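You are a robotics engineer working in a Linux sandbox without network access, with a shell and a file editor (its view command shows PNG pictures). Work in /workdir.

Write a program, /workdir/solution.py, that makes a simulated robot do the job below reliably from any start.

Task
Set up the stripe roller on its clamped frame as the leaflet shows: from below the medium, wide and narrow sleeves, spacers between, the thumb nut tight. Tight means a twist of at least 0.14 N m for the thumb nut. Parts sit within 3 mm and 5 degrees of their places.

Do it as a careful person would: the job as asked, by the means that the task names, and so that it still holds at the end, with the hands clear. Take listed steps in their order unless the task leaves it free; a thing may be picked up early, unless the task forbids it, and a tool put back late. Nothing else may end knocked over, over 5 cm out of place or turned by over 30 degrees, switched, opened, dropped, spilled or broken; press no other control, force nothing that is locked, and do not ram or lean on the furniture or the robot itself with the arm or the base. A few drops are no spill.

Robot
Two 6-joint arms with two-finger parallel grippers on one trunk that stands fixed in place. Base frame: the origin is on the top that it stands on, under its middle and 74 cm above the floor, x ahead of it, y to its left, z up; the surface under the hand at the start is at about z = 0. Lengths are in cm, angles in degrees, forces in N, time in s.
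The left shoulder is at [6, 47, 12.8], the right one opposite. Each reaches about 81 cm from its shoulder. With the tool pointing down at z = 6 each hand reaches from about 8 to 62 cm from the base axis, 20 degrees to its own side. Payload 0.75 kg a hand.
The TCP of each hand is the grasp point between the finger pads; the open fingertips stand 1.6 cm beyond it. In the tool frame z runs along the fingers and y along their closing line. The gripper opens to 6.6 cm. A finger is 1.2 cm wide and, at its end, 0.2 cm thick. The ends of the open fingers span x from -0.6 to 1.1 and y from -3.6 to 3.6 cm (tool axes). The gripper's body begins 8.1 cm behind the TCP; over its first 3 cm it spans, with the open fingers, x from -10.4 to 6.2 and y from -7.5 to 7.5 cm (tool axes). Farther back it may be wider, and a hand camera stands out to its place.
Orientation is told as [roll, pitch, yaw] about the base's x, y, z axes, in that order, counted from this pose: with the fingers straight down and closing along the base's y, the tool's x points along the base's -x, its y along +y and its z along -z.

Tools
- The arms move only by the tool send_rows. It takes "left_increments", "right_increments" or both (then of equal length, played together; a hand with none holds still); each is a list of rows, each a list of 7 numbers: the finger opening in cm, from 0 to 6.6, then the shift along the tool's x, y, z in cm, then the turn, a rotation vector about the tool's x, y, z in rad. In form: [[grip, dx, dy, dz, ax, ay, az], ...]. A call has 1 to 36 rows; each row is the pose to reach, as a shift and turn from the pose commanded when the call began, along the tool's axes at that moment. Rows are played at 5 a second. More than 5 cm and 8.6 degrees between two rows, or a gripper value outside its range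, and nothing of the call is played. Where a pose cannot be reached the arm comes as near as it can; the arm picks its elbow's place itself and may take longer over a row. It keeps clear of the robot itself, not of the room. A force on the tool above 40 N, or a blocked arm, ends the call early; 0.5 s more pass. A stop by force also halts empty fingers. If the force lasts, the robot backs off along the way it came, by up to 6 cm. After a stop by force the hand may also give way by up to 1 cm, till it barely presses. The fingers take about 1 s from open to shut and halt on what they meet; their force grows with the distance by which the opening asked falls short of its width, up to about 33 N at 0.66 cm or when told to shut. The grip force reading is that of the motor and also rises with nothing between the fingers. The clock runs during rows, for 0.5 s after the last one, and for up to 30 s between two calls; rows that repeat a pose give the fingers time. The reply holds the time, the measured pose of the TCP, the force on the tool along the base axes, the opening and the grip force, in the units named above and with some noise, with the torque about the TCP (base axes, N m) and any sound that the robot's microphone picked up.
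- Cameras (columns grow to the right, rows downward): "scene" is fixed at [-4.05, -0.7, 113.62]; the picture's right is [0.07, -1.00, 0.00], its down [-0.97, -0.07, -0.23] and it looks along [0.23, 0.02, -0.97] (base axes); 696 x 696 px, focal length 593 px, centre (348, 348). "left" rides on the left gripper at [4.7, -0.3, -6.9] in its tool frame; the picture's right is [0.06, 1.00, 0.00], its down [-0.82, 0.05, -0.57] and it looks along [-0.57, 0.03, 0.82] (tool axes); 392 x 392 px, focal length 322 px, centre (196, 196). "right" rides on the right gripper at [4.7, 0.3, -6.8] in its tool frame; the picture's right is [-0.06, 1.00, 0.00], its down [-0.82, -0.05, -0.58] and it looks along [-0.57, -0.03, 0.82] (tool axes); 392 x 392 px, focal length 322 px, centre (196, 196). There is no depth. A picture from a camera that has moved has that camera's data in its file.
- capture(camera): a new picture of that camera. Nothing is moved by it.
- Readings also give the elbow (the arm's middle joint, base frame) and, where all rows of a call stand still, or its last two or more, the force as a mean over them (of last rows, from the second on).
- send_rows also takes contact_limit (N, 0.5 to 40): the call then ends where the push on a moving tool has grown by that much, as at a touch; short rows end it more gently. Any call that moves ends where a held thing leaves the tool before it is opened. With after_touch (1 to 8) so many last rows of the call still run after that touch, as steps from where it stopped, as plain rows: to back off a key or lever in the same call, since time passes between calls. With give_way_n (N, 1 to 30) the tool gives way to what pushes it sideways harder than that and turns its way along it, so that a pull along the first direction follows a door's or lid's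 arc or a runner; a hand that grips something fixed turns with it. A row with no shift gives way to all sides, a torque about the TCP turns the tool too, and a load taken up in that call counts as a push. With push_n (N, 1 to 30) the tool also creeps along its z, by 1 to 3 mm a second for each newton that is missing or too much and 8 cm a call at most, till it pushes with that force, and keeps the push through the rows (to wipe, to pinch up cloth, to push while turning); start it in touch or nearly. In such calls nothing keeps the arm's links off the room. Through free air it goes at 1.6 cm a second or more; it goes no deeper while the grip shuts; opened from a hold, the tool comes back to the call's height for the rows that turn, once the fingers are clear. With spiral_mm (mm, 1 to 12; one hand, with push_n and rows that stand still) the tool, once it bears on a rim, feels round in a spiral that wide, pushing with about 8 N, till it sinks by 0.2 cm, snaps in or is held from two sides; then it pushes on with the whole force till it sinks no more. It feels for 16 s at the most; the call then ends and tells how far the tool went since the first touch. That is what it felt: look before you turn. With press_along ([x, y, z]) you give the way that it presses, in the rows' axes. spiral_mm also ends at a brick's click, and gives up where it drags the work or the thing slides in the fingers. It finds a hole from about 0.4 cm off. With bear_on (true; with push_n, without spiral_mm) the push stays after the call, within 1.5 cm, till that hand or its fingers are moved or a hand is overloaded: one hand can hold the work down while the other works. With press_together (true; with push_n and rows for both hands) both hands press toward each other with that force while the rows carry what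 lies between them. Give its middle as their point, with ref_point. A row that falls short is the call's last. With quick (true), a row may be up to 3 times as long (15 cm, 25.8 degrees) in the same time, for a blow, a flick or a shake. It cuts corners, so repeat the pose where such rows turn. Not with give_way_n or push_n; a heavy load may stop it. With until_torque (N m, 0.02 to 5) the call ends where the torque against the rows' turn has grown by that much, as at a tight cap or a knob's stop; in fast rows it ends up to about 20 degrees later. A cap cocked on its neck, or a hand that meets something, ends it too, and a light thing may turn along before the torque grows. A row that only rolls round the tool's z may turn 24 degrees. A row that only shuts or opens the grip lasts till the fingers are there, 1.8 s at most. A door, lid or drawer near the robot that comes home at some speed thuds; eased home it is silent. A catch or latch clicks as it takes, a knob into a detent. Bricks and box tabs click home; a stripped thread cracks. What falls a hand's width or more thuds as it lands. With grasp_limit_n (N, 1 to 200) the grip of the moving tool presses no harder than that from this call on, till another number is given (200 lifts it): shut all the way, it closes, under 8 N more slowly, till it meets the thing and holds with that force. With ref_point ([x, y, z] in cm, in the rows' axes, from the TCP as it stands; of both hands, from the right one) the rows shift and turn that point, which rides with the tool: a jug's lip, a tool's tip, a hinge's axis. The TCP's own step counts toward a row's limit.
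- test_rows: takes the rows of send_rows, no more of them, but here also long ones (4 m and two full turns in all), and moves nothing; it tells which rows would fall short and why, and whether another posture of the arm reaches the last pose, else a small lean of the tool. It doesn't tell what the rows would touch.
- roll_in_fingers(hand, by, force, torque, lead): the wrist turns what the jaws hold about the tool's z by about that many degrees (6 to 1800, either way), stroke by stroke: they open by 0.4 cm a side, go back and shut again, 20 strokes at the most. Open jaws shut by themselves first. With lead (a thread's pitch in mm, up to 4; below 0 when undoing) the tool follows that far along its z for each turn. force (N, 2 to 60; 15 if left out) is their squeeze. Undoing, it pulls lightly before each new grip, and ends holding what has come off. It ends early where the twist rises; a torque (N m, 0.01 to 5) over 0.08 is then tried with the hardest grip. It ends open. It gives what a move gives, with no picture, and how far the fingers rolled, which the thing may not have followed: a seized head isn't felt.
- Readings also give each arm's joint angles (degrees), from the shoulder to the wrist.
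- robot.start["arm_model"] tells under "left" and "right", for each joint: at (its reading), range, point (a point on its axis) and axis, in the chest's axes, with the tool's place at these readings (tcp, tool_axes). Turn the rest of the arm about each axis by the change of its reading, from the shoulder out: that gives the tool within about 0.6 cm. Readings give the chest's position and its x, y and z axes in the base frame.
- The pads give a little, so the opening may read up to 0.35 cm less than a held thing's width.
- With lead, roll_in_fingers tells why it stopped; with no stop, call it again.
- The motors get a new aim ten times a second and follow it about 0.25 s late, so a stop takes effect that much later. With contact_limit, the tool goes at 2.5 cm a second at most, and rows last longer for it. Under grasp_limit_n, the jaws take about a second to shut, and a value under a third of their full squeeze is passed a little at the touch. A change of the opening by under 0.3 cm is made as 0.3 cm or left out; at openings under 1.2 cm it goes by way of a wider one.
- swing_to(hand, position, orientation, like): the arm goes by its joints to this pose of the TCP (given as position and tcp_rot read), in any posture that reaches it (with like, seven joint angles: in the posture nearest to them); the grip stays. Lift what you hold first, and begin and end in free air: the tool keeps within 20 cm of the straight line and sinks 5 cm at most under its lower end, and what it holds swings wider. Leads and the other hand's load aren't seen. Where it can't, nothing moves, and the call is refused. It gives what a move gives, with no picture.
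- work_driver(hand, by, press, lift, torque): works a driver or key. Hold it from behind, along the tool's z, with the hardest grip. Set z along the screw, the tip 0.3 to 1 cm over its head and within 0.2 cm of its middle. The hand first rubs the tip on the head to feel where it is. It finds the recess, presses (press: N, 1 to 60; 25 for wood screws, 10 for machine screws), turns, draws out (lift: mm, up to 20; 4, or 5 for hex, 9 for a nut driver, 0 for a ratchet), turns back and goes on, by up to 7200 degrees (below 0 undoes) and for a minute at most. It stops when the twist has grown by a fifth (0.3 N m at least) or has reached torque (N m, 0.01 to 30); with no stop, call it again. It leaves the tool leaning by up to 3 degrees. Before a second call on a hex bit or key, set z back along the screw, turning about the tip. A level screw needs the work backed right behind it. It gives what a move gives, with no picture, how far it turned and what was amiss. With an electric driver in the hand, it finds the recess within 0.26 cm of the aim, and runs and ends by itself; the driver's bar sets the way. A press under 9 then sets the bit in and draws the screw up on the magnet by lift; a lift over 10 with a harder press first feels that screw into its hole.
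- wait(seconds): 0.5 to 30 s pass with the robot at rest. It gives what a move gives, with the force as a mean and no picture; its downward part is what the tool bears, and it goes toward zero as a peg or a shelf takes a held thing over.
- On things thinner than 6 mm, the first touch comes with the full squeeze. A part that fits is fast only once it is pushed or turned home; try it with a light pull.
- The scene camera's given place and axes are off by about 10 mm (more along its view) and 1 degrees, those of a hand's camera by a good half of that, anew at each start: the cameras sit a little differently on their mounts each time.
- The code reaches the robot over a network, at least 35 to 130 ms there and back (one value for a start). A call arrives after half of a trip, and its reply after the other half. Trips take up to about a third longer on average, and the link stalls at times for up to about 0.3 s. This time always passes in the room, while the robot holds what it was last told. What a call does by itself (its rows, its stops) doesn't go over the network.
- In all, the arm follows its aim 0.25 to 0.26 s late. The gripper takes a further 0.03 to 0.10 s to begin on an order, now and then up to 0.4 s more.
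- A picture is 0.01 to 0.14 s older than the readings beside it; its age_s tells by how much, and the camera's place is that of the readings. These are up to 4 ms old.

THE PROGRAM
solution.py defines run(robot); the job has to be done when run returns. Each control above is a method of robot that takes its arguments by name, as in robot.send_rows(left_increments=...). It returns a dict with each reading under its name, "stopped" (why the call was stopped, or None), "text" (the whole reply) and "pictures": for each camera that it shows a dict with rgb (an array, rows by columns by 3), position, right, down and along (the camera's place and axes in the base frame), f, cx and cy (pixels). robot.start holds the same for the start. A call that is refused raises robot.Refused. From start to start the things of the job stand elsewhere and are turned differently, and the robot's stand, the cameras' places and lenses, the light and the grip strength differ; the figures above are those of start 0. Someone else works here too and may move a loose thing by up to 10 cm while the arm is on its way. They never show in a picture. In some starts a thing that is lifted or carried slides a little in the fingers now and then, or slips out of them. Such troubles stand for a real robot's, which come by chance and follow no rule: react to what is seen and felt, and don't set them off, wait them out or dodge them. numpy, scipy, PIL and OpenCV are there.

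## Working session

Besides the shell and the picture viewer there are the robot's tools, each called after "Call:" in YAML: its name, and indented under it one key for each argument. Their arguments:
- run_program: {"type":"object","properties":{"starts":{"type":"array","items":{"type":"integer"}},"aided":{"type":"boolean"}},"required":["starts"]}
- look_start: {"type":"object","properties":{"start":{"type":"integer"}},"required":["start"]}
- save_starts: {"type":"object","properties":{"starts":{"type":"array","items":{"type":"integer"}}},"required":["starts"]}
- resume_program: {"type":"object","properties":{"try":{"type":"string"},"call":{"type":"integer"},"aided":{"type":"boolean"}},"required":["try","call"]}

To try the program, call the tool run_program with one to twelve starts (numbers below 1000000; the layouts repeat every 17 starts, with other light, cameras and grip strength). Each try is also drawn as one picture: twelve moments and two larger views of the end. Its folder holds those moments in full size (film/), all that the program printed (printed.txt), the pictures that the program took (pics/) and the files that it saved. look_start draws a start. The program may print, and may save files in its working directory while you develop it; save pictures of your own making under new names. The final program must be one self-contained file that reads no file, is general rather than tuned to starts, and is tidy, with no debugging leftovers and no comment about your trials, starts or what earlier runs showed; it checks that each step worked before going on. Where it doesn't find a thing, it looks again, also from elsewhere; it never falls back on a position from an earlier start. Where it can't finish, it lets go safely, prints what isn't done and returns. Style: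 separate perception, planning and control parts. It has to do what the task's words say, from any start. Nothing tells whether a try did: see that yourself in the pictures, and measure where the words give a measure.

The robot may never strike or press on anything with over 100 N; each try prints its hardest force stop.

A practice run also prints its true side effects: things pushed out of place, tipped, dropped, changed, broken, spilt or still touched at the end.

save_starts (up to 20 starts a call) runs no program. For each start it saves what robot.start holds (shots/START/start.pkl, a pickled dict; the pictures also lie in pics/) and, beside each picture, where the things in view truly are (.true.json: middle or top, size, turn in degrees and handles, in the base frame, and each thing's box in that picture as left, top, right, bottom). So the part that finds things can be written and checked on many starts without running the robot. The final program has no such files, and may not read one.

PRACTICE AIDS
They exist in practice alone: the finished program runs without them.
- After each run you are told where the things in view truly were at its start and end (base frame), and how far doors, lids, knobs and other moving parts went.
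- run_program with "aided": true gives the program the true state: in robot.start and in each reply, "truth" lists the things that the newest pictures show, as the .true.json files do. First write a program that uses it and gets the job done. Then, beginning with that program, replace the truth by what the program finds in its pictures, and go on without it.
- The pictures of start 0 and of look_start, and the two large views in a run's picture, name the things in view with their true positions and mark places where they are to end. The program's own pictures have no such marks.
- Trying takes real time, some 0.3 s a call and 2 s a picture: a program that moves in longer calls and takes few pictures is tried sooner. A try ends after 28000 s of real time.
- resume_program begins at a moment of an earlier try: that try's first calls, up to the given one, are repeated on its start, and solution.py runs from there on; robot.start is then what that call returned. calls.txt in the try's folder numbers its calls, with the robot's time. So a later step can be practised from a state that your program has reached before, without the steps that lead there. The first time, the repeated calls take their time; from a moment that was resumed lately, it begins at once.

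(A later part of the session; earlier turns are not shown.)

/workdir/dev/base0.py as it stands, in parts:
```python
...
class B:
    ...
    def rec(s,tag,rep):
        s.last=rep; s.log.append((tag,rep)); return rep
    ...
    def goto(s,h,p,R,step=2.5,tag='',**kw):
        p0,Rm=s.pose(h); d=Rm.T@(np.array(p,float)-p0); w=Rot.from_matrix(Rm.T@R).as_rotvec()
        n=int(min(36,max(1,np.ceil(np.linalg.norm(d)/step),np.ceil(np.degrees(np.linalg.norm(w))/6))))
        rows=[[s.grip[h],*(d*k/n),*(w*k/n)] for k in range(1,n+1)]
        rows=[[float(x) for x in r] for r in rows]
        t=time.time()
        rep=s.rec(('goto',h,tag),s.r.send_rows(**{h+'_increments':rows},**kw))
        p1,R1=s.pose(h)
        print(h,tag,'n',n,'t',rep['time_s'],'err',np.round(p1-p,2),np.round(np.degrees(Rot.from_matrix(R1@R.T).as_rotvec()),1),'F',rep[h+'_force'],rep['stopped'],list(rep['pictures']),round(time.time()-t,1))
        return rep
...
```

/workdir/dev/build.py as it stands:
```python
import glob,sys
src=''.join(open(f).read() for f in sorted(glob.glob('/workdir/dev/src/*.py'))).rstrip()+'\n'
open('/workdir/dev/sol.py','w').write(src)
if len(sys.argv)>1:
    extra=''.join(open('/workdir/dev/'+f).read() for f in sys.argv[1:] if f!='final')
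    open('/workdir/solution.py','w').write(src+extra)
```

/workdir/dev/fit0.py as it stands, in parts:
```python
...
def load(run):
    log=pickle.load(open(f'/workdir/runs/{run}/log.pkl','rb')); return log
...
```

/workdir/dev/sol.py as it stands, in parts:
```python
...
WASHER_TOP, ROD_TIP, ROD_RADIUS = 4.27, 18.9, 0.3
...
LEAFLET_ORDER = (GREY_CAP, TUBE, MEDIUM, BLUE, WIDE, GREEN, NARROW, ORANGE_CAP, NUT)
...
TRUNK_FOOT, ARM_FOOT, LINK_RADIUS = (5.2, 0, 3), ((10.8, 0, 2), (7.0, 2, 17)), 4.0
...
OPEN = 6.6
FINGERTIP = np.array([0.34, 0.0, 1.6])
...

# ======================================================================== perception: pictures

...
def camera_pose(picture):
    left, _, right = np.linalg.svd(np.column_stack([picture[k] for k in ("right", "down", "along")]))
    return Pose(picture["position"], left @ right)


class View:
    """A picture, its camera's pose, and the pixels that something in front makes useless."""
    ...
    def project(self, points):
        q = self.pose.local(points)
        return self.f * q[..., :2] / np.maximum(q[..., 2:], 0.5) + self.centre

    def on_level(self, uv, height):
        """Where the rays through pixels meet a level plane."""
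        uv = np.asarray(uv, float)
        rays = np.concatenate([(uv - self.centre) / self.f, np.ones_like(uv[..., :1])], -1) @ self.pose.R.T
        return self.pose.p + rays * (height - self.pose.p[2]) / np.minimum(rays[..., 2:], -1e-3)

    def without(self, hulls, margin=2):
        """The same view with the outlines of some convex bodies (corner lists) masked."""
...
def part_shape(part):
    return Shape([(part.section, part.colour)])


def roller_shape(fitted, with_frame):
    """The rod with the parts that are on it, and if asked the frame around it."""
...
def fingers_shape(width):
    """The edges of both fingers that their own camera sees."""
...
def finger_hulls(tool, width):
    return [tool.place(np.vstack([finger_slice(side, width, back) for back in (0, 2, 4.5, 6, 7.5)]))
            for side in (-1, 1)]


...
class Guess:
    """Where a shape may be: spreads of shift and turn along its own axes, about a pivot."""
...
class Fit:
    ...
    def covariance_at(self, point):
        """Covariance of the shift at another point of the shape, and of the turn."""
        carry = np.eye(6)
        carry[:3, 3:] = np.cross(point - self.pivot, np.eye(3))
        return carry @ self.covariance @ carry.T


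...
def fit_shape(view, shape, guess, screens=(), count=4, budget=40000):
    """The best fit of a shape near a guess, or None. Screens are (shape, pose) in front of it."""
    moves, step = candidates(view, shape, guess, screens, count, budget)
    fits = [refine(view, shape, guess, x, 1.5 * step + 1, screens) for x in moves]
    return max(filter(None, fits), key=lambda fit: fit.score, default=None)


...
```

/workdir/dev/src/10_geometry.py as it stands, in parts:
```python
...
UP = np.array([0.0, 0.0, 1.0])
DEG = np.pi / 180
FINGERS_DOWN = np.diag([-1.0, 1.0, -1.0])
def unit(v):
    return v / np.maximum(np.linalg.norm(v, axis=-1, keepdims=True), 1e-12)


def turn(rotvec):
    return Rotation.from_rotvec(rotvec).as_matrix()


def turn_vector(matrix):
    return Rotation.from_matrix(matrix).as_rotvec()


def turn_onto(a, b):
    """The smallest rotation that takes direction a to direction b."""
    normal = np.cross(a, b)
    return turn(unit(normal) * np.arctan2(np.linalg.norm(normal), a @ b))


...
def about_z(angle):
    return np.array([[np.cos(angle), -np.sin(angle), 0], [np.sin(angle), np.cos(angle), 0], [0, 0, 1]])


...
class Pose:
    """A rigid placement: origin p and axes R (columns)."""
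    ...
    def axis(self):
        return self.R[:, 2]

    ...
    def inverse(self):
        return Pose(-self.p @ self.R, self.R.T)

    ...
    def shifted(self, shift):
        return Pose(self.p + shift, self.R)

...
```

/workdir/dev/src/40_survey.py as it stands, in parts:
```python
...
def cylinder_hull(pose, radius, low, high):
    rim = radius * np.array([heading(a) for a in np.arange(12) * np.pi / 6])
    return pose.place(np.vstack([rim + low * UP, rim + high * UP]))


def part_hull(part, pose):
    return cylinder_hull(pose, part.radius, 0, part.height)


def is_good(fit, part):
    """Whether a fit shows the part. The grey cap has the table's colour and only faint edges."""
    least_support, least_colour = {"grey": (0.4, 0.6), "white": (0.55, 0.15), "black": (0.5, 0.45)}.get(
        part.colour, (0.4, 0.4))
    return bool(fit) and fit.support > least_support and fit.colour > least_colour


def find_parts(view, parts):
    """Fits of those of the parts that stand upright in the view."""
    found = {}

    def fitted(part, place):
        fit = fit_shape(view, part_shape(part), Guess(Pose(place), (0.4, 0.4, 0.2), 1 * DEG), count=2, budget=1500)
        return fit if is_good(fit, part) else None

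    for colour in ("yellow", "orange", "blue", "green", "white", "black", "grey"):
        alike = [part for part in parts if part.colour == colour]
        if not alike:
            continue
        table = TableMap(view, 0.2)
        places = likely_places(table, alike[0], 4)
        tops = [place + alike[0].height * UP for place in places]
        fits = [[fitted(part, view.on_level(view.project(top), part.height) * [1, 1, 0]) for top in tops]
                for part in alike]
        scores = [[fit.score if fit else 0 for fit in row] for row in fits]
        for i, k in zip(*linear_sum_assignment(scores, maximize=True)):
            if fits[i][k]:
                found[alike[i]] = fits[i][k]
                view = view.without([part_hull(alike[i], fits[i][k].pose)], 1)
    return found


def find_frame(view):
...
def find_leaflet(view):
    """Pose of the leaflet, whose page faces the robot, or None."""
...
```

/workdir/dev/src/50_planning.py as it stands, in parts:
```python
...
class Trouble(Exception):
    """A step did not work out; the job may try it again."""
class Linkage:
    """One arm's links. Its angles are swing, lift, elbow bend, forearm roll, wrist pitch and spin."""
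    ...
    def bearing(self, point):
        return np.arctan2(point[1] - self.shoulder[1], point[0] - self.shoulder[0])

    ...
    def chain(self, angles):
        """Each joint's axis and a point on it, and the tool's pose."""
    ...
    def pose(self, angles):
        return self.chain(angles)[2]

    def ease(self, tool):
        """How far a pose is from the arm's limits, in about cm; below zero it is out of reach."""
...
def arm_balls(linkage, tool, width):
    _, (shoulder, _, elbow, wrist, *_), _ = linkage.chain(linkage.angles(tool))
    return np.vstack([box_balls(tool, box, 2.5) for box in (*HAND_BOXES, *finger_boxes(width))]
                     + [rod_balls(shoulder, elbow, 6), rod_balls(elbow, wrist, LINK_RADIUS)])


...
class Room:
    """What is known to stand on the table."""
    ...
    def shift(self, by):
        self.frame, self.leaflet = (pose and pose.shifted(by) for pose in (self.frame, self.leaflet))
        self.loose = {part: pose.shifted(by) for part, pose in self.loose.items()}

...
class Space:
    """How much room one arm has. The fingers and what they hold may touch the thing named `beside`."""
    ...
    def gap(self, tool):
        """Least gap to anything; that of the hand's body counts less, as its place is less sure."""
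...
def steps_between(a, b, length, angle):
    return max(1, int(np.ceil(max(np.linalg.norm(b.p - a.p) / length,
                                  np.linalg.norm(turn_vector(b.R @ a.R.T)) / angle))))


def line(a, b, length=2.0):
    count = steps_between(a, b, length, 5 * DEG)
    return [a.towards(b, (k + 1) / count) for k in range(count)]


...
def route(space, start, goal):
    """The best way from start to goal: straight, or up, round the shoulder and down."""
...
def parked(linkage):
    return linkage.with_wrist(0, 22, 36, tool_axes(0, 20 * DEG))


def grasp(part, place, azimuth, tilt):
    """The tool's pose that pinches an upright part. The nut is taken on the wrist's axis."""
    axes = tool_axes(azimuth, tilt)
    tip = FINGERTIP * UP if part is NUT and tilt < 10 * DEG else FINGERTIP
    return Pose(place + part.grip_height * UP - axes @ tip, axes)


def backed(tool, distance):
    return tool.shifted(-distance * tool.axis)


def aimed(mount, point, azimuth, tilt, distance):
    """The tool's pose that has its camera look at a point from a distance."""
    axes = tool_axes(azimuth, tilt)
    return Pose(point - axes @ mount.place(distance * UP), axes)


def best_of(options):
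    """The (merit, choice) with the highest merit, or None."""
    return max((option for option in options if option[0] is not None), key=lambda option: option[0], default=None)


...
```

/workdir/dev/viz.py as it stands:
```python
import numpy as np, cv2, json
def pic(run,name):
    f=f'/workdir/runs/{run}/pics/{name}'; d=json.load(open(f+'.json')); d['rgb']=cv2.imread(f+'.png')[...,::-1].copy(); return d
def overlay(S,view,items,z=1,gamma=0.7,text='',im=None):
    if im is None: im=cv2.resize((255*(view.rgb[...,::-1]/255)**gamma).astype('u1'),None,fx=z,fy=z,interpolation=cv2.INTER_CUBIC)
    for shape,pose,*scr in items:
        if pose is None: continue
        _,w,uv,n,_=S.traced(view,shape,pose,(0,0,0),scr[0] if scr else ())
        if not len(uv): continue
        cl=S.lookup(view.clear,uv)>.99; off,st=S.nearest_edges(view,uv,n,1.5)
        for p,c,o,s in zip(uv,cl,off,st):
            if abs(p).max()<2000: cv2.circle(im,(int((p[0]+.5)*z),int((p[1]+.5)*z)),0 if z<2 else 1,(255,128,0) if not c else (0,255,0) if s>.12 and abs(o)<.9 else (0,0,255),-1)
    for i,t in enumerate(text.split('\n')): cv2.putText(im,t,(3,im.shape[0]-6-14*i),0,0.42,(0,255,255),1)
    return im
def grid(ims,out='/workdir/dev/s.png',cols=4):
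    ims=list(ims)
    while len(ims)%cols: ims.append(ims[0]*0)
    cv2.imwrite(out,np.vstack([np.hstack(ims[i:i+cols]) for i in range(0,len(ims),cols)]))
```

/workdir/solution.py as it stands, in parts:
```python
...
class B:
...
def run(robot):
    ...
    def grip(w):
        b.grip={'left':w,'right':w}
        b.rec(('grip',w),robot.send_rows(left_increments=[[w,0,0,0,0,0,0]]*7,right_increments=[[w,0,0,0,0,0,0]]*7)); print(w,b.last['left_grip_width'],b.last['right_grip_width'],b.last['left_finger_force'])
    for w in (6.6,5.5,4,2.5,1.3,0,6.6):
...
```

```bash
cd /workdir/dev; python3 - <<'E'
p='/workdir/dev/src/50_planning.py'; s=open(p).read()
a=s.index('def best_of(options):')
s=s[:a]+'''def best_of(options, judge):
    """The (merit, choice) of the best among (bonus, option) pairs, or None.

    The judge gives an option's (merit, choice), where merit is 0 at best, or None if it will not do.
    """
    best = None
    for bonus, option in sorted(options, key=lambda pair: -pair[0]):
        if best and best[0] >= bonus - 0.03:
            break
        verdict = judge(option)
        if verdict and verdict[0] is not None and (not best or verdict[0] + bonus > best[0]):
            best = verdict[0] + bonus, verdict[1]
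    return best


def azimuths(linkage, point, most):
    """Directions for the hand at a point, with a bonus for those in line with the arm."""
    return [(-0.35 * aside ** 2, linkage.bearing(point) + aside) for aside in np.arange(-most, most + 1, 10) * DEG]


STANDOFF = 10.0


def plan_pick(linkage, obstacles, part, place, tilt):
    """Merit and azimuth of the best way to take an upright part from the table, or to put it there."""
    space = Space(linkage, obstacles, part.opening, beside=part)

    def judge(azimuth):
        tool = grasp(part, place, azimuth, tilt)
        tools = [backed(tool, d) for d in (0, 2, 5, STANDOFF)] + [tool.shifted(h * UP) for h in (3, 8)]
        return space.merit(tools), azimuth

    return best_of(azimuths(linkage, place, 120), judge)


def lowest_release(space, seat, tool_at):
    """The lowest height over its seat down to which the hand can follow a part along the rod."""
    for height in np.arange(seat, ROD_TIP, 0.5)[::-1]:
        tool = tool_at(height)
        if space.linkage.ease(tool) < 0 or min(space.gap(tool), space.gap(backed(tool, 3))) < 0.6:
            return height + 0.5
    return seat


def plan_fitting(linkage, obstacles, part, frame, tilt):
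    """Merit and azimuth of the best way to put a part on the rod."""
    space = Space(linkage, obstacles, part.release, beside="roller")

    def judge(azimuth):
        def tool_at(height):
            return grasp(part, frame.place(height * UP), azimuth, tilt)

        merit = space.merit([tool_at(ROD_TIP + 1.5), tool_at(part.entry)])
        if merit is None:
            return None
        fall = lowest_release(space, part.seat, tool_at) - part.seat
        return (merit - 0.2 * fall, azimuth) if fall <= max(0, part.entry - part.seat - 4) else None

    return best_of(azimuths(linkage, frame.p, 60), judge)


def plan_watch(linkage, mount, obstacles, point, other_azimuth):
    """A pose from which a hand's camera sees a point from the side, across the other hand's view."""
    space = Space(linkage, obstacles)
    options = [(bonus + 1.5 * abs(np.sin(azimuth - other_azimuth)) - 0.08 * distance - 3 * (tilt - 42 * DEG) ** 2,
                aimed(mount, point, azimuth, tilt, distance))
               for (bonus, azimuth), tilt, distance
               in product(azimuths(linkage, point, 50), np.array([20, 32, 42, 50]) * DEG, (18, 21, 25))]
    best = best_of(options, lambda tool: (space.merit([tool]), tool))
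    if not best:
        raise Trouble("there is no place to watch the rod from")
    return best[1]


@dataclass
class Plan:
    side: str
    tilt: float
    pick_azimuth: float
    put_azimuth: float


def plan_part(linkages, room, part):
    """Which hand takes a part to the rod, and how it stands at both ends."""
    obstacles = room.obstacles()
    others = {name: thing for name, thing in obstacles.items() if name is not part}

    def judge(option):
        side, tilt = option
        pick = plan_pick(linkages[side], obstacles, part, room.loose[part].p, tilt)
        put = pick and plan_fitting(linkages[side], others, part, room.frame, tilt)
        return put and (pick[0] + put[0], Plan(side, tilt, pick[1], put[1]))

    best = best_of([(-0.0015 * (tilt - 28) ** 2, (side, tilt * DEG))
                    for side in linkages for tilt in (12, 20, 28, 35, 42)], judge)
    return best and best[1]


'''
open(p,'w').write(s)
E
cat > src/60_arm.py <<'E'
# ======================================================================== control: the arms

JOINT_ERRORS = np.array([0.3, 0.5, 0.5, 1.5, 1.2, 3.5]) * DEG    # how far the readings may be off
FRICTION = np.array([0.24, 0.5, 0.33, 0, 0, 0]) * DEG            # how far a moving joint trails its aim


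class Link:
    """The line to the robot; it keeps the last readings."""

    def __init__(self, robot):
        self.robot, self.readings = robot, robot.start

    def call(self, name, **arguments):
        try:
            self.readings = getattr(self.robot, name)(**arguments)
        except self.robot.Refused as refusal:
            raise Trouble(f"the robot refused {name}: {refusal}") from refusal
        return self.readings

    def picture(self, camera):
        return self.robot.capture(camera=camera)["pictures"][camera]


class Arm:
    """One arm with its hand and camera.

    Poses are true ones, as far as the camera has shown how the joints' readings are off.
    """

    def __init__(self, link, side):
        start = link.readings
        self.link, self.side = link, side
        self.linkage = Linkage(start["arm_model"][side], np.array(start["chest position"]))
        self.mount = self.read.inverse() @ camera_pose(start["pictures"][side])
        self.aim, self.grip = self.read, OPEN
        self.trail = np.zeros(6)
        self.offsets, self.doubt = np.zeros(6), np.diag(JOINT_ERRORS ** 2)
        self.learned_at = self.linkage.angles(self.read)
        self.load = None      # (part, its pose in the tool's frame)
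        self.frame = None     # the roller's frame as this arm's camera saw it last

    def reading(self, name):
        return np.array(self.link.readings[f"{self.side}_{name}"])

    @property
    def read(self):
        turned = Rotation.from_euler("xyz", self.reading("tcp_rot"), degrees=True).as_matrix()
        return Pose(self.reading("position"), turned @ FINGERS_DOWN)

    @property
    def tool(self):
        return self.linkage.pose(self.linkage.angles(self.read) + self.offsets)

    @property
    def width(self):
        return float(self.reading("grip_width"))

    @property
    def held(self):
        return self.tool @ self.load[1]

    # ---- moving

    def send(self, aims, **options):
        """Play poses as rows. Tells why the call was stopped, if it was."""
        steps = [self.aim.inverse() @ aim for aim in aims]
        rows = [[float(v) for v in (self.grip, *step.p, *turn_vector(step.R))] for step in steps]
        stopped = self.link.call("send_rows", **{f"{self.side}_increments": rows}, **options)["stopped"]
        strayed = np.linalg.norm(aims[-1].p - self.read.p) > 2.5
        self.aim = self.read if stopped or strayed or "push_n" in options else aims[-1]
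        return stopped

    def follow(self, way, **options):
        """Move along poses, leading each joint by what its friction takes."""
        for first in range(0, len(way), 34):
            angles = self.linkage.angles(self.read)
            sag = self.linkage.angles(self.aim) - angles - self.trail
            aims, last, trail = [], angles, self.trail
            for tool in way[first:first + 34]:
                goal = self.linkage.angles(tool) - self.offsets
                trail = np.where(np.abs(goal - last) > 0.03 * DEG, np.sign(goal - last) * FRICTION, trail)
                aims.append(self.linkage.pose(goal + sag + trail))
                last = goal
            aims = [step for a, b in zip([self.aim] + aims, aims) for step in line(a, b, 4.5, 8 * DEG)]
            for part in range(0, len(aims), 36):
                stopped = self.send(aims[part:part + 36], **options)
                if stopped:
                    self.trail = np.zeros(6)
                    return stopped
            now = self.linkage.angles(self.read)
            left = np.clip(self.linkage.angles(self.aim) - now - sag, -FRICTION, FRICTION)
            self.trail = np.where(np.abs(now - angles) > 1.5 * DEG, trail, left)
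        return None

    def move(self, way):
        stopped = self.follow(way)
        if stopped:
            raise Trouble(f"the {self.side} arm was stopped: {stopped}")

    def settle(self, goal, tolerance=0.06, tries=5):
        """Go straight to a pose and work off what is left, judged at the fingertips."""
        for _ in range(tries):
            self.move(line(self.tool, goal, 1.5))
            miss = self.tool.place(FINGERTIP) - goal.place(FINGERTIP)
            if np.linalg.norm(miss * [1, 1, 0.6]) < tolerance:
                break

    def set_grip(self, opening, **options):
        self.grip = opening
        self.send([self.aim] * 2, **options)

    # ---- seeing

    def look(self):
        view = View(self.link.picture(self.side), self.tool @ self.mount)
        return view.without(finger_hulls(self.tool, self.width))

    def find_mount(self):
        """Correct the camera's place on the hand by where it sees the fingers."""
        view = View(self.link.picture(self.side), self.tool @ self.mount)
        fit = fit_shape(view, fingers_shape(self.width), Guess(self.tool, 0.45, 0.4 * DEG, 0.4 * DEG, (4.7, 0, -6.9)))
        if not fit or fit.support < 0.55:
            return False
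        self.mount = fit.pose.inverse() @ view.pose
        return True

    def learn(self, fit, height):
        """Learn the joints' offsets from a thing that stands upright with its pivot at a known height.

        Gives the thing's pose as it then appears.
        """
        angles, before = self.linkage.angles(self.read), self.tool
        moved = min(1.0, np.linalg.norm(angles - self.learned_at) / (40 * DEG))
        self.doubt, self.learned_at = self.doubt + np.diag(moved * (0.15 * JOINT_ERRORS + 0.05 * DEG) ** 2), angles
        axes, points, _ = self.linkage.chain(angles + self.offsets)
        effect = np.vstack([np.cross(axes, fit.pivot - points)[:, 2], axes[:, 0], axes[:, 1]])
        miss = np.array([height - fit.pivot[2], *np.cross(fit.pose.axis, UP)[:2]])
        noise = 4 * fit.covariance[2:5, 2:5] + np.diag([0.3, 0.5 * DEG, 0.5 * DEG]) ** 2
        weight = np.linalg.inv(effect @ self.doubt @ effect.T + noise)
        if miss @ weight @ miss < 30:
            gain = self.doubt @ effect.T @ weight
            self.offsets = self.offsets + gain @ miss
            self.doubt = self.doubt - gain @ effect @ self.doubt
        return self.tool @ before.inverse() @ fit.pose

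    @property
    def tilt_doubt(self):
        """How far the true upright may be from the one that this arm reckons with."""
        axes = self.linkage.chain(self.linkage.angles(self.read))[0][:, :2]
        return float(np.sqrt(np.linalg.eigvalsh(axes.T @ self.doubt @ axes).max() + (1.0 * DEG) ** 2))


E
python3 - <<'E'
p='/workdir/dev/src/50_planning.py'; s=open(p).read()
s=s.replace('''def line(a, b, length=2.0):
    count = steps_between(a, b, length, 5 * DEG)''','''def line(a, b, length=2.0, angle=5 * DEG):
    count = steps_between(a, b, length, angle)''')
open(p,'w').write(s)
E
cat > src/70_job.py <<'E'
# ======================================================================== control: the job

def fused(offsets):
    """The weighted mean of (offset, covariance) pairs."""
    weights = [np.linalg.inv(covariance) for _, covariance in offsets]
    return np.linalg.solve(sum(weights), sum(w @ offset for w, (offset, _) in zip(weights, offsets)))


def offset_between(view, held, roller, height):
    """Shift and turn that bring the held part upright onto the roller's axis at a height, with covariance."""
    goal = roller.pose.place(height * UP)
    offset = np.concatenate([goal - held.pose.p, np.cross(held.pose.axis, roller.pose.axis)])
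    covariance = 2 * (held.covariance_at(held.pose.p) + roller.covariance_at(goal))
    distance = np.linalg.norm(goal - view.pose.p)
    depth = np.outer(*[unit((goal - view.pose.p) * [1, 1, 0.5])] * 2)
    covariance[:3, :3] += (0.02 * distance) ** 2 * depth + np.diag([0.02, 0.02, 0.05]) ** 2
    covariance[3:, 3:] += (0.3 * DEG) ** 2 * np.eye(3) + (1.2 * DEG) ** 2 * (np.eye(3) - depth)
    return offset, covariance


class Job:
    def __init__(self, robot):
        self.link = Link(robot)
        self.arms = {side: Arm(self.link, side) for side in ("left", "right")}
        self.room = Room()
        self.scene_error = np.zeros(3)

    def other(self, arm):
        return self.arms["left" if arm.side == "right" else "right"]

    # ---- getting about

    def obstacles(self, arm):
        other = self.other(arm)
        return dict(self.room.obstacles(), other=arm_balls(other.linkage, other.tool, OPEN) + [0, 0, 0, 1.5])

    def travel(self, arm, goal, beside=None):
        space = Space(arm.linkage, self.obstacles(arm), arm.width, arm.load, beside)
        arm.move(route(space, arm.tool, goal))

    def park(self):
        for arm in self.arms.values():
            if np.linalg.norm(arm.tool.p - parked(arm.linkage).p) > 3:
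                self.travel(arm, parked(arm.linkage))

    # ---- finding things

    def without_robot(self, view):
        hulls = [cylinder_hull(Pose(), *TRUNK_FOOT)]
        for arm in self.arms.values():
            hulls += [cylinder_hull(Pose(arm.linkage.shoulder * [1, 1, 0]), *size) for size in ARM_FOOT]
        return view.without(hulls)

    def survey(self, picture=None):
        """Bring the room up to date from the scene camera."""
        picture = picture or self.link.picture("scene")
        view = self.without_robot(View(picture, camera_pose(picture).shifted(-self.scene_error)))
        room = self.room
        room.leaflet = room.leaflet or find_leaflet(view)
        if not room.frame:
            fit = find_frame(view.without(room.hulls()))
            room.frame = fit and upright(fit.pose)
        view = view.without(room.hulls(), 0)
        lost = []
        for part in LEAFLET_ORDER[len(room.fitted):]:
            fit = part in room.loose and fit_standing(view, part, room.loose[part].p, 0.6)
            if fit:
                view = view.without([part_hull(part, fit.pose)], 1)
                room.loose[part] = Pose(fit.pose.p * [1, 1, 0])
            else:
                lost.append(part)
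        room.loose.update({part: Pose(fit.pose.p * [1, 1, 0]) for part, fit in find_parts(view, lost).items()})

    def sight_frame(self, arm, spread):
        """Look at the roller from where the hand is, and note where it is for this arm."""
        guess = Guess(arm.frame or self.room.frame, (spread, spread, 0.6), arm.tilt_doubt, 2.5 * DEG, 12 * UP)
        fit = fit_shape(arm.look(), roller_shape(self.room.fitted, True), guess)
        if not fit or fit.support < 0.45:
            raise Trouble(f"the {arm.side} hand's camera does not find the frame")
        arm.frame = upright(arm.learn(fit, 12), 12)

    def get_ready(self):
        self.survey(self.link.readings["pictures"]["scene"])
        self.park()
        self.room = Room()
        self.survey()
        if not self.room.frame:
            raise Trouble("the frame is not to be seen")
        for arm in self.arms.values():
            arm.set_grip(OPEN)
            arm.find_mount()
            point = self.room.frame.place(10 * UP)
            self.travel(arm, aimed(arm.mount, point, arm.linkage.bearing(point), 25 * DEG, 32))
            self.sight_frame(arm, 1.8)
        error = self.room.frame.p - np.mean([arm.frame.p for arm in self.arms.values()], 0)
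        self.scene_error = error * [1, 1, 0]
        self.room.shift(-self.scene_error)

    # ---- taking a part

    def sight_part(self, arm, part, place, spread):
        """Where a part stands, by the hand's camera."""
        guess = Guess(Pose(place), (spread, spread, min(spread, 0.6)), arm.tilt_doubt, pivot=part.grip_height * UP)
        fit = fit_shape(arm.look(), part_shape(part), guess)
        if not is_good(fit, part):
            raise Trouble(f"the {part.name} is not where it was")
        place = upright(arm.learn(fit, part.grip_height), part.grip_height).p
        self.room.loose[part] = Pose(place * [1, 1, 0])
        return place

    def sight_load(self, arm, view, shift=0.3, tilt=3 * DEG):
        """Fit the held part in its own hand's view."""
        part, _ = arm.load
        guess = Guess(arm.held, shift, tilt, pivot=part.grip_height * UP)
        fit = fit_shape(view, part_shape(part), guess)
        if not is_good(fit, part):
            raise Trouble(f"the {part.name} does not sit in the fingers as it should")
        arm.load = part, arm.tool.inverse() @ fit.pose
        return fit

    def pick(self, arm, part, azimuth, tilt):
        place = self.room.loose[part].p
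        arm.grip = part.opening
        self.travel(arm, backed(grasp(part, place, azimuth, tilt), STANDOFF))
        place = self.sight_part(arm, part, place, 1.3)
        arm.settle(backed(grasp(part, place, azimuth, tilt), 3.5), 0.3)
        place = self.sight_part(arm, part, place, 0.4)
        arm.settle(grasp(part, place, azimuth, tilt), 0.12)
        place = self.sight_part(arm, part, place, 0.2)
        goal = grasp(part, place, azimuth, tilt)
        if np.linalg.norm(goal.p - arm.tool.p) > 0.12:
            arm.settle(goal, 0.08)
        in_hand = arm.tool.inverse() @ Pose(place)
        arm.set_grip(0.0)
        if abs(arm.width - part.grip_width + 0.1) > 0.45:
            raise Trouble(f"the fingers did not close on the {part.name}")
        arm.load = part, in_hand
        del self.room.loose[part]
        arm.move(line(arm.tool, arm.tool.shifted(3 * UP), 0.8))
        self.sight_load(arm, arm.look())

    # ---- putting a part on the rod

    def carrying_pose(self, arm, place):
        """The nearest pose of the tool that holds its part upright at a place."""
        held = arm.held
        return arm.tool.turned(turn_onto(held.axis, UP), held.p).shifted(place - held.p)

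    def measure(self, arm, height):
        """Shift and turn that the held part needs to be on the roller's axis at a height, by both hands' cameras."""
        part, watcher = arm.load[0], self.other(arm)
        shape, roller = part_shape(part), roller_shape(self.room.fitted, True)
        pivot = min(height, ROD_TIP) * UP
        view = arm.look()
        held = self.sight_load(arm, view.without([]), 0.15, 2 * DEG)
        stack = fit_shape(view, roller, Guess(arm.frame, 0.35, 0.8 * DEG, 1.5 * DEG, pivot), [(shape, held.pose)])
        offsets = []
        if stack and stack.support > 0.45:
            offsets.append(offset_between(view, held, stack, height))
        across = watcher.frame @ arm.frame.inverse()
        across = Pose(watcher.frame.p - arm.frame.p)
        view = watcher.look().without(finger_hulls(across @ arm.tool, arm.width), 4)
        expected = across @ arm.held
        stack = fit_shape(view, roller, Guess(watcher.frame, 0.3, 0.8 * DEG, 1.5 * DEG, pivot), [(shape, expected)])
        if not stack or stack.support < 0.45:
            raise Trouble("the watching hand does not see the roller")
        watcher.frame = upright(stack.pose, pivot[2])
        held = fit_shape(view, shape, Guess(expected, 0.4, 1.5 * DEG), [(roller, stack.pose)])
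        if not is_good(held, part):
            raise Trouble(f"the watching hand does not see the {part.name}")
        offsets.append(offset_between(view, held, stack, height))
        offset = fused(offsets)
        arm.frame = Pose(arm.held.p + offset[:3] - height * UP, arm.frame.R)
        return offset

    def line_up(self, arm, height, tolerance):
        """Bring the held part onto the roller's axis at a height; gives the tool's pose for that."""
        for _ in range(5):
            offset = self.measure(arm, height)
            goal = arm.tool.turned(turn(offset[3:]), arm.held.p).shifted(offset[:3])
            near = np.linalg.norm(offset[:3] * [1, 1, 0.3]) < 3 * tolerance and np.linalg.norm(offset[3:]) < 2 * DEG
            arm.settle(goal, tolerance)
            if near:
                return goal
        raise Trouble(f"the {arm.load[0].name} could not be lined up")

    def lower(self, arm, goal, depth, step):
        """Go straight down from a pose, with a halt to correct the way after each step."""
        for share in np.linspace(0, 1, int(np.ceil(depth / step)) + 1)[1:]:
            arm.move(line(arm.tool, goal.shifted(-share * depth * UP), 0.7))
        return goal.shifted(-depth * UP)

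    def put_on(self, arm, azimuth, tilt):
        part, watcher = arm.load[0], self.other(arm)
        frame = self.room.frame

        def tool_at(height):
            return grasp(part, frame.place(height * UP), azimuth, tilt)

        sweep = np.vstack([arm_balls(arm.linkage, tool_at(h), OPEN) for h in (ROD_TIP + 4, part.entry, part.seat)])
        point = frame.place((max(part.entry, 9) - 0.5) * UP)
        self.travel(watcher, plan_watch(watcher.linkage, watcher.mount,
                                        dict(self.room.obstacles(), other=sweep + [0, 0, 0, 1.5]), point, azimuth))
        self.sight_frame(watcher, 0.7)
        held = Pose(arm.frame.place((ROD_TIP + 2) * UP), about_z(azimuth) @ about_z(-np.arctan2(*arm.tool.axis[1::-1])) @ arm.held.R)
        goal = held @ arm.load[1].inverse()
        goal = goal.turned(turn_onto(held.axis, UP), held.p)
        self.travel(arm, goal.shifted(1.5 * UP), "roller")
        arm.settle(goal, 0.2)
        if part.entry < ROD_TIP:
            goal = self.line_up(arm, ROD_TIP + 1, 0.15)
            self.lower(arm, goal, ROD_TIP + 1 - part.entry - 0.8, 3)
        else:
            self.line_up(arm, part.entry + 0.8, 0.15)
        goal = self.line_up(arm, part.entry + 0.3, 0.05)
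        goal = self.lower(arm, goal, 1.2, 0.3)
        self.measure(arm, part.entry - 0.9)
        space = Space(arm.linkage, self.room.obstacles(), part.release, beside="roller")
        lowest = lowest_release(space, part.seat, lambda h: arm.tool.shifted(frame.place(h * UP) - arm.held.p))
        self.lower(arm, goal, max(0.01, part.entry - 0.9 - lowest - 0.1), 2)
        arm.set_grip(part.release)
        arm.load = None
        self.room.fitted.append(part)
        arm.move(line(arm.tool, backed(arm.tool, 7), 1.2))
        self.sight_frame(watcher, 0.3)

    def run(self):
        self.get_ready()
        for part in LEAFLET_ORDER[len(self.room.fitted):-1]:
            for attempt in range(3):
                self.park()
                self.survey()
                plan = plan_part({side: arm.linkage for side, arm in self.arms.items()}, self.room, part)
                print(part.name, plan)
                arm = self.arms[plan.side]
                try:
                    self.pick(arm, part, plan.pick_azimuth, plan.tilt)
                    break
                except Trouble as trouble:
                    print("TROUBLE", trouble)
                    if arm.load:
                        return
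                    arm.set_grip(part.opening)
                    arm.move(line(arm.tool, backed(arm.tool, 5)))
            self.put_on(arm, plan.put_azimuth, plan.tilt)


def run(robot):
    try:
        Job(robot).run()
    except Trouble as trouble:
        print("Not done:", trouble)
E
python3 - <<'E'
p='/workdir/dev/src/40_survey.py'; s=open(p).read()
s=s.replace('''def find_parts(view, parts):
    """Fits of those of the parts that stand upright in the view."""
    found = {}

    def fitted(part, place):
        fit = fit_shape(view, part_shape(part), Guess(Pose(place), (0.4, 0.4, 0.2), 1 * DEG), count=2, budget=1500)
        return fit if is_good(fit, part) else None

''','''def fit_standing(view, part, place, spread=0.4):
    fit = fit_shape(view, part_shape(part), Guess(Pose(place), (spread, spread, 0.2), 1 * DEG), count=2, budget=1500)
    return fit if is_good(fit, part) else None


def find_parts(view, parts):
    """Fits of those of the parts that stand upright in the view."""
    found = {}
''')
s=s.replace("fitted(part, view.on_level(view.project(top), part.height) * [1, 1, 0]) for top in tops]","fit_standing(view, part, view.on_level(view.project(top), part.height) * [1, 1, 0]) for top in tops]")
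open(p,'w').write(s)
p='/workdir/dev/src/10_geometry.py'; s=open(p).read()
s=s.rstrip()+'''


def upright(pose, height=0.0):
    """The pose set upright by a turn about the point at some height on its axis."""
    return pose.turned(turn_onto(pose.axis, UP), pose.place(height * UP))


'''
open(p,'w').write(s)
E
cat > dbg.py <<'E'


# ---------------------------------------------------------------- development hooks
import sys as _sys, time as _time, pickle as _pickle, os as _os, traceback as _tb
_sys.path.insert(0, '/workdir/dev')
import viz as _viz
np.set_printoptions(precision=2, suppress=True, linewidth=200)
class _S: traced = staticmethod(traced); lookup = staticmethod(lookup); nearest_edges = staticmethod(nearest_edges)
_D = dict(n=0, pic=0, truth=None, moves=[], ims={}, t0=_time.time(), fits=[], calls=0)
_os.makedirs('fit', exist_ok=True)
def _wrap(owner, name):
    def deco(f):
        old = owner[name] if isinstance(owner, dict) else getattr(owner, name)
        new = lambda *a, **k: f(old, *a, **k)
        owner.__setitem__(name, new) if isinstance(owner, dict) else setattr(owner, name, new)
    return deco
@_wrap(Link, 'picture')
def _(old, self, camera):
    rep = self.robot.capture(camera=camera); _D['calls'] += 1; _D['pic'] = _D['calls']; _D['cam'] = camera; _D['truth'] = rep.get('truth')
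    return rep['pictures'][camera]
@_wrap(Link, 'call')
def _(old, self, name, **k):
    r = old(self, name, **k); _D['calls'] += 1
    if r['stopped'] or name != 'send_rows' or 'push_n' in k or 'short' in r['text']: print('   [%d] %s stopped=%s | %s' % (_D['calls'], name, r['stopped'], r['text'].split('time_s')[0][:600].replace('\n', ' ')))
    return r
@_wrap(globals(), 'fit_shape')
def _(old, view, shape, guess, screens=(), **k):
    t = _time.time(); f = old(view, shape, guess, screens, **k)
    if view.rgb.shape[0] > 500 or k.get('budget', 9999) < 2000: return f
    who = _sys._getframe(2).f_code.co_name; key = '%03d_%s' % (_D['pic'], _D.get('cam'))
    txt = '%s %s' % (who, 'None' if not f else 's%.2f c%.2f v%.2f' % (f.support, f.colour, f.seen))
    print('     fit', key, txt, '' if not f else 'd %s tilt %s' % (f.pivot - guess.pose.place(guess.pivot), f.pose.axis[:2] / DEG), '%.1fs' % (_time.time() - t))
    n = _D['ims'].get(key, (None, 0)); im = _viz.overlay(_S, view, [(shape, f.pose if f else guess.pose, screens)], text='\n' * n[1] + key + ' ' + txt, im=n[0])
    _D['ims'] = {key: (im, n[1] + 1)}; cv2.imwrite('fit/%s.jpg' % key, im)
    _D['fits'].append(dict(key=key, who=who, cam=(view.pose.p, view.pose.R), clear=np.packbits(view.clear > .5), shape=shape.__dict__, screens=[(s.__dict__, p.p, p.R) for s, p in screens],
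                           guess=(guess.pose.p, guess.pose.R, guess.shift, guess.tilt, guess.spin, guess.pivot), fit=f and (f.pose.p, f.pose.R, f.support, f.colour)))
    return f
@_wrap(Arm, 'follow')
def _(old, self, way, **k):
    L = self.linkage; rec = dict(side=self.side, n=len(way), q0=L.angles(self.read), a0=L.angles(self.aim), t0=self.trail, goal=L.angles(way[-1]) - self.offsets, load=bool(self.load))
    r = old(self, way, **k); rec.update(q1=L.angles(self.read), a1=L.angles(self.aim), t1=self.trail, stopped=r, call=_D['calls']); _D['moves'].append(rec)
    print('     mv[%d] %s n%d %s err %s %s lead %s F %s w %.2f' % (_D['calls'], self.side[0], len(way), _sys._getframe(3).f_code.co_name, self.tool.place(FINGERTIP) - way[-1].place(FINGERTIP), np.round(turn_vector(self.tool.R @ way[-1].R.T) / DEG, 1), self.aim.p - self.read.p, self.reading('force'), self.width))
    return r
@_wrap(Arm, 'learn')
def _(old, self, fit, height):
    r = old(self, fit, height); print('     learn', self.side, self.offsets / DEG, 'left tilt', r.axis[:2] / DEG, 'pos', r.p); return r
@_wrap(Arm, 'find_mount')
def _(old, self):
    m = self.mount; r = old(self); print('   mount', self.side, r, self.mount.p - m.p, turn_vector(self.mount.R @ m.R.T) / DEG); return r
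@_wrap(Arm, 'set_grip')
def _(old, self, opening, **k):
    old(self, opening, **k); print('   grip[%d]' % _D['calls'], self.side, opening, '->', self.width, self.reading('finger_force'))
@_wrap(globals(), 'fused')
def _(old, offsets):
    r = old(offsets); sc = np.array([1, 1, 1, 1 / DEG, 1 / DEG])
    print('   OFFSET', r[:5] * sc, '<-', *[o[:5] * sc for o, _ in offsets])
    return r
def _truth(name):
    T = _D['truth'] or []; T = T['things'] if isinstance(T, dict) else T
    return [(t['centre'], t.get('tilt')) for t in T if all(w in t['name'] for w in name.split())]
@_wrap(Job, 'measure')
def _(old, self, arm, height):
    r = old(self, arm, height); print('   measured at', round(height, 2), 'truth', _truth(arm.load[0].name), 'grip', arm.load[1].place(arm.load[0].grip_height * UP), arm.load[1].axis / DEG); return r
for _n in [n for n in ('survey', 'pick', 'put_on', 'get_ready', 'put_down', 'screw_on', 'recover', 'search') if hasattr(Job, n)]:
    def _mk(n):
        @_wrap(Job, n)
        def _(old, self, *a, **k):
            print('== %s call %d sim %.0f real %.0f' % (n, _D['calls'], self.link.readings['time_s'], _time.time() - _D['t0']))
            r = old(self, *a, **k)
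            if n == 'survey': print('   room', self.room.frame and self.room.frame.p, {p.name.split()[0]: q.p[:2].round(1).tolist() for p, q in self.room.loose.items()})
            return r
    _mk(_n)
@_wrap(globals(), 'run')
def _(old, robot):
    try: old(robot)
    except Exception: print('CRASH', _tb.format_exc())
    finally:
        _pickle.dump(dict(moves=_D['moves'], fits=_D['fits']), open('dbg.pkl', 'wb')); print('END calls', _D['calls'], 'real %.0f' % (_time.time() - _D['t0']))
E
python3 build.py dbg.py; python3 -c "import sol"; grep -n "capture\|send_rows" ../runs/006_start0/calls.txt | head -5; ls ../runs/006_start0/pics | head
```

```text
1:1 2.0 s send_rows
2:2 2.1 s capture
3:3 2.2 s capture
4:4 4.5 s send_rows
5:5 4.6 s capture
000_left.json
000_left.png
000_right.json
000_right.png
000_scene.json
000_scene.png
002_left.json
002_left.png
003_right.json
003_right.png
```

Call:
run_program:
  starts: [0]
  aided: true

```text
start 0: the program ran to its end; ended at 104 s after 72 calls; force stops 0; side effects: none; picture: runs/007_start0/film.png
truly, at the start (base frame, cm): grey end cap middle [40.5, -6.0, 1.1], turned -124.0 degrees; orange end cap middle [39.2, -27.5, 1.1], turned -131.0 degrees; core tube middle [14.9, -20.5, 6.0], turned -80.0 degrees; medium roller sleeve middle [21.6, 13.5, 1.3], turned -122.0 degrees; blue spacer middle [22.4, -22.5, 1.2], turned 130.0 degrees; wide roller sleeve middle [33.5, 20.6, 2.1], turned 56.0 degrees; green spacer middle [19.4, -30.0, 0.7], turned -73.0 degrees; narrow roller sleeve middle [30.0, 32.1, 0.7], turned -69.0 degrees; thumb nut middle [35.5, 10.9, 0.8], turned 143.0 degrees; leaflet middle [51.8, 21.4, 13.3], turned -85.0 degrees; red tester pot middle [22.5, 70.0, 1.5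], turned -85.0 degrees; right window middle [76.2, 55.3, 53.7], turned to 0.0 degrees (shut 0.0, open 40.0)
truly, at the end (base frame, cm): grey end cap middle [30.5, -2.0, 5.3], turned -163.0 degrees; orange end cap middle [39.2, -27.5, 1.1], turned -131.0 degrees; core tube middle [14.9, -20.5, 6.0], turned -80.0 degrees; medium roller sleeve middle [21.6, 13.5, 1.3], turned -122.0 degrees; blue spacer middle [22.4, -22.5, 1.2], turned 130.0 degrees; wide roller sleeve middle [33.5, 20.6, 2.1], turned 56.0 degrees; green spacer middle [19.4, -30.0, 0.7], turned -73.0 degrees; narrow roller sleeve middle [30.0, 32.1, 0.7], turned -69.0 degrees; thumb nut middle [35.5, 10.9, 0.8], turned 143.0 degrees; leaflet middle [51.8, 21.4, 13.3], turned -85.0 degrees; red tester pot middle [22.5, 70.0, 1.5], turned -85.0 degrees
truly, parts that move: right window turns from 0 (shut) to 40 (open) degrees: 0 at the start, 0 to 0 on the way, 0 at the end
-5.2  3.2] w 2.24
     mv[59] r n4 lower err [-0.01  0.   -0.05] [ 0.5 -0.5  0. ] lead [-0.13  0.24 -0.4 ] F [ 0.5 -0.7  1.6] w 2.24
     mv[60] r n3 lower err [-0.   -0.01 -0.08] [-0.2  0.2 -0.1] lead [-0.13  0.22 -0.33] F [-0.6 -4.3  2.6] w 2.24
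     mv[61] r n3 lower err [ 0.   -0.01 -0.21] [-0.1  0.4  0. ] lead [-0.14  0.21 -0.27] F [-0.6 -3.1  2. ] w 2.24
     mv[62] r n3 lower err [ 0.04 -0.04 -0.18] [ 0.1  0.  -0.1] lead [-0.18  0.24 -0.32] F [-2.3 -2.6  2.1] w 2.24
     mv[63] r n3 lower err [ 0.03 -0.03 -0.2 ] [-0.5  0.2  0.1] lead [-0.22  0.23 -0.18] F [-2.3 -4.6  2.9] w 2.24
   grip[64] right 3.54 -> 3.52 0.1
     mv[65] r n6 put_on err [-0.16  0.15  0.01] [0.4 0.1 0. ] lead [ 0.05 -0.23  0.61] F [1.4 2.2 0.6] w 3.52
     fit 066_left sight_frame s0.68 c0.88 v0.63 d [ 0.11 -0.07  0.03] tilt [ 0.06 -0.15] 0.2s
     learn left [ 0.    0.3  -0.23 -2.5   1.1  -4.73] left tilt [ 0.04 -0.08] pos [29.53 -2.6  -0.07]
     mv[67] l n23 travel err [-0.08 -0.2   0.34] [-0.9 -1.1  0.3] lead [0.32 0.17 0.18] F [-2.2 -0.3 -2.3] w 6.60
     mv[68] r n23 travel err [-0.21  0.08 -0.07] [1.1 0.1 0. ] lead [ 0.38 -0.01  0.36] F [-1.7  0.3 -2.3] w 3.52
== survey call 68 sim 97 real 72
   room [30.11 -2.25 -0.8 ] {'medium': [21.2, 13.2], 'wide': [32.8, 20.1], 'narrow': [29.5, 31.4], 'orange': [38.6, -27.5], 'blue': [21.9, -22.6], 'green': [18.9, -30.0], 'core': [14.5, -20.6], 'thumb': [34.8, 10.5]}
core tube Plan(side='right', tilt=0.4886921905584123, pick_azimuth=np.float64(0.9107586953623412), put_azimuth=np.float64(1.0766658479698263))
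== pick call 69 sim 97 real 73
   [70] send_rows stopped=stopped in row 13 (right hand): the arm was blocked (upper arm on something outside); the commanded pose is now the measured one | 
     mv[70] r n19 travel err [13.14 -4.74  4.8 ] [ -2.9   2.1 -23. ] lead [0. 0. 0.] F [-0.8 -1.2 -1.8] w 5.24
TROUBLE the right arm was stopped: stopped in row 13 (right hand): the arm was blocked (upper arm on something outside); the commanded pose is now the measured one
   grip[71] right 5.2 -> 5.24 0.1
   [72] send_rows stopped=stopped in row 3 (right hand): the arm was blocked (upper arm on something outside); the commanded pose is now the measured one | 
     mv[72] r n3 run err [ 1.06  0.69 -2.  ] [-3.1  1.6 -0.6] lead [0. 0. 0.] F [-0.4 -1.  -1.7] w 5.24
Not done: the right arm was stopped: stopped in row 3 (right hand): the arm was blocked (upper arm on something outside); the commanded pose is now the measured one
END calls 72 real 76
```

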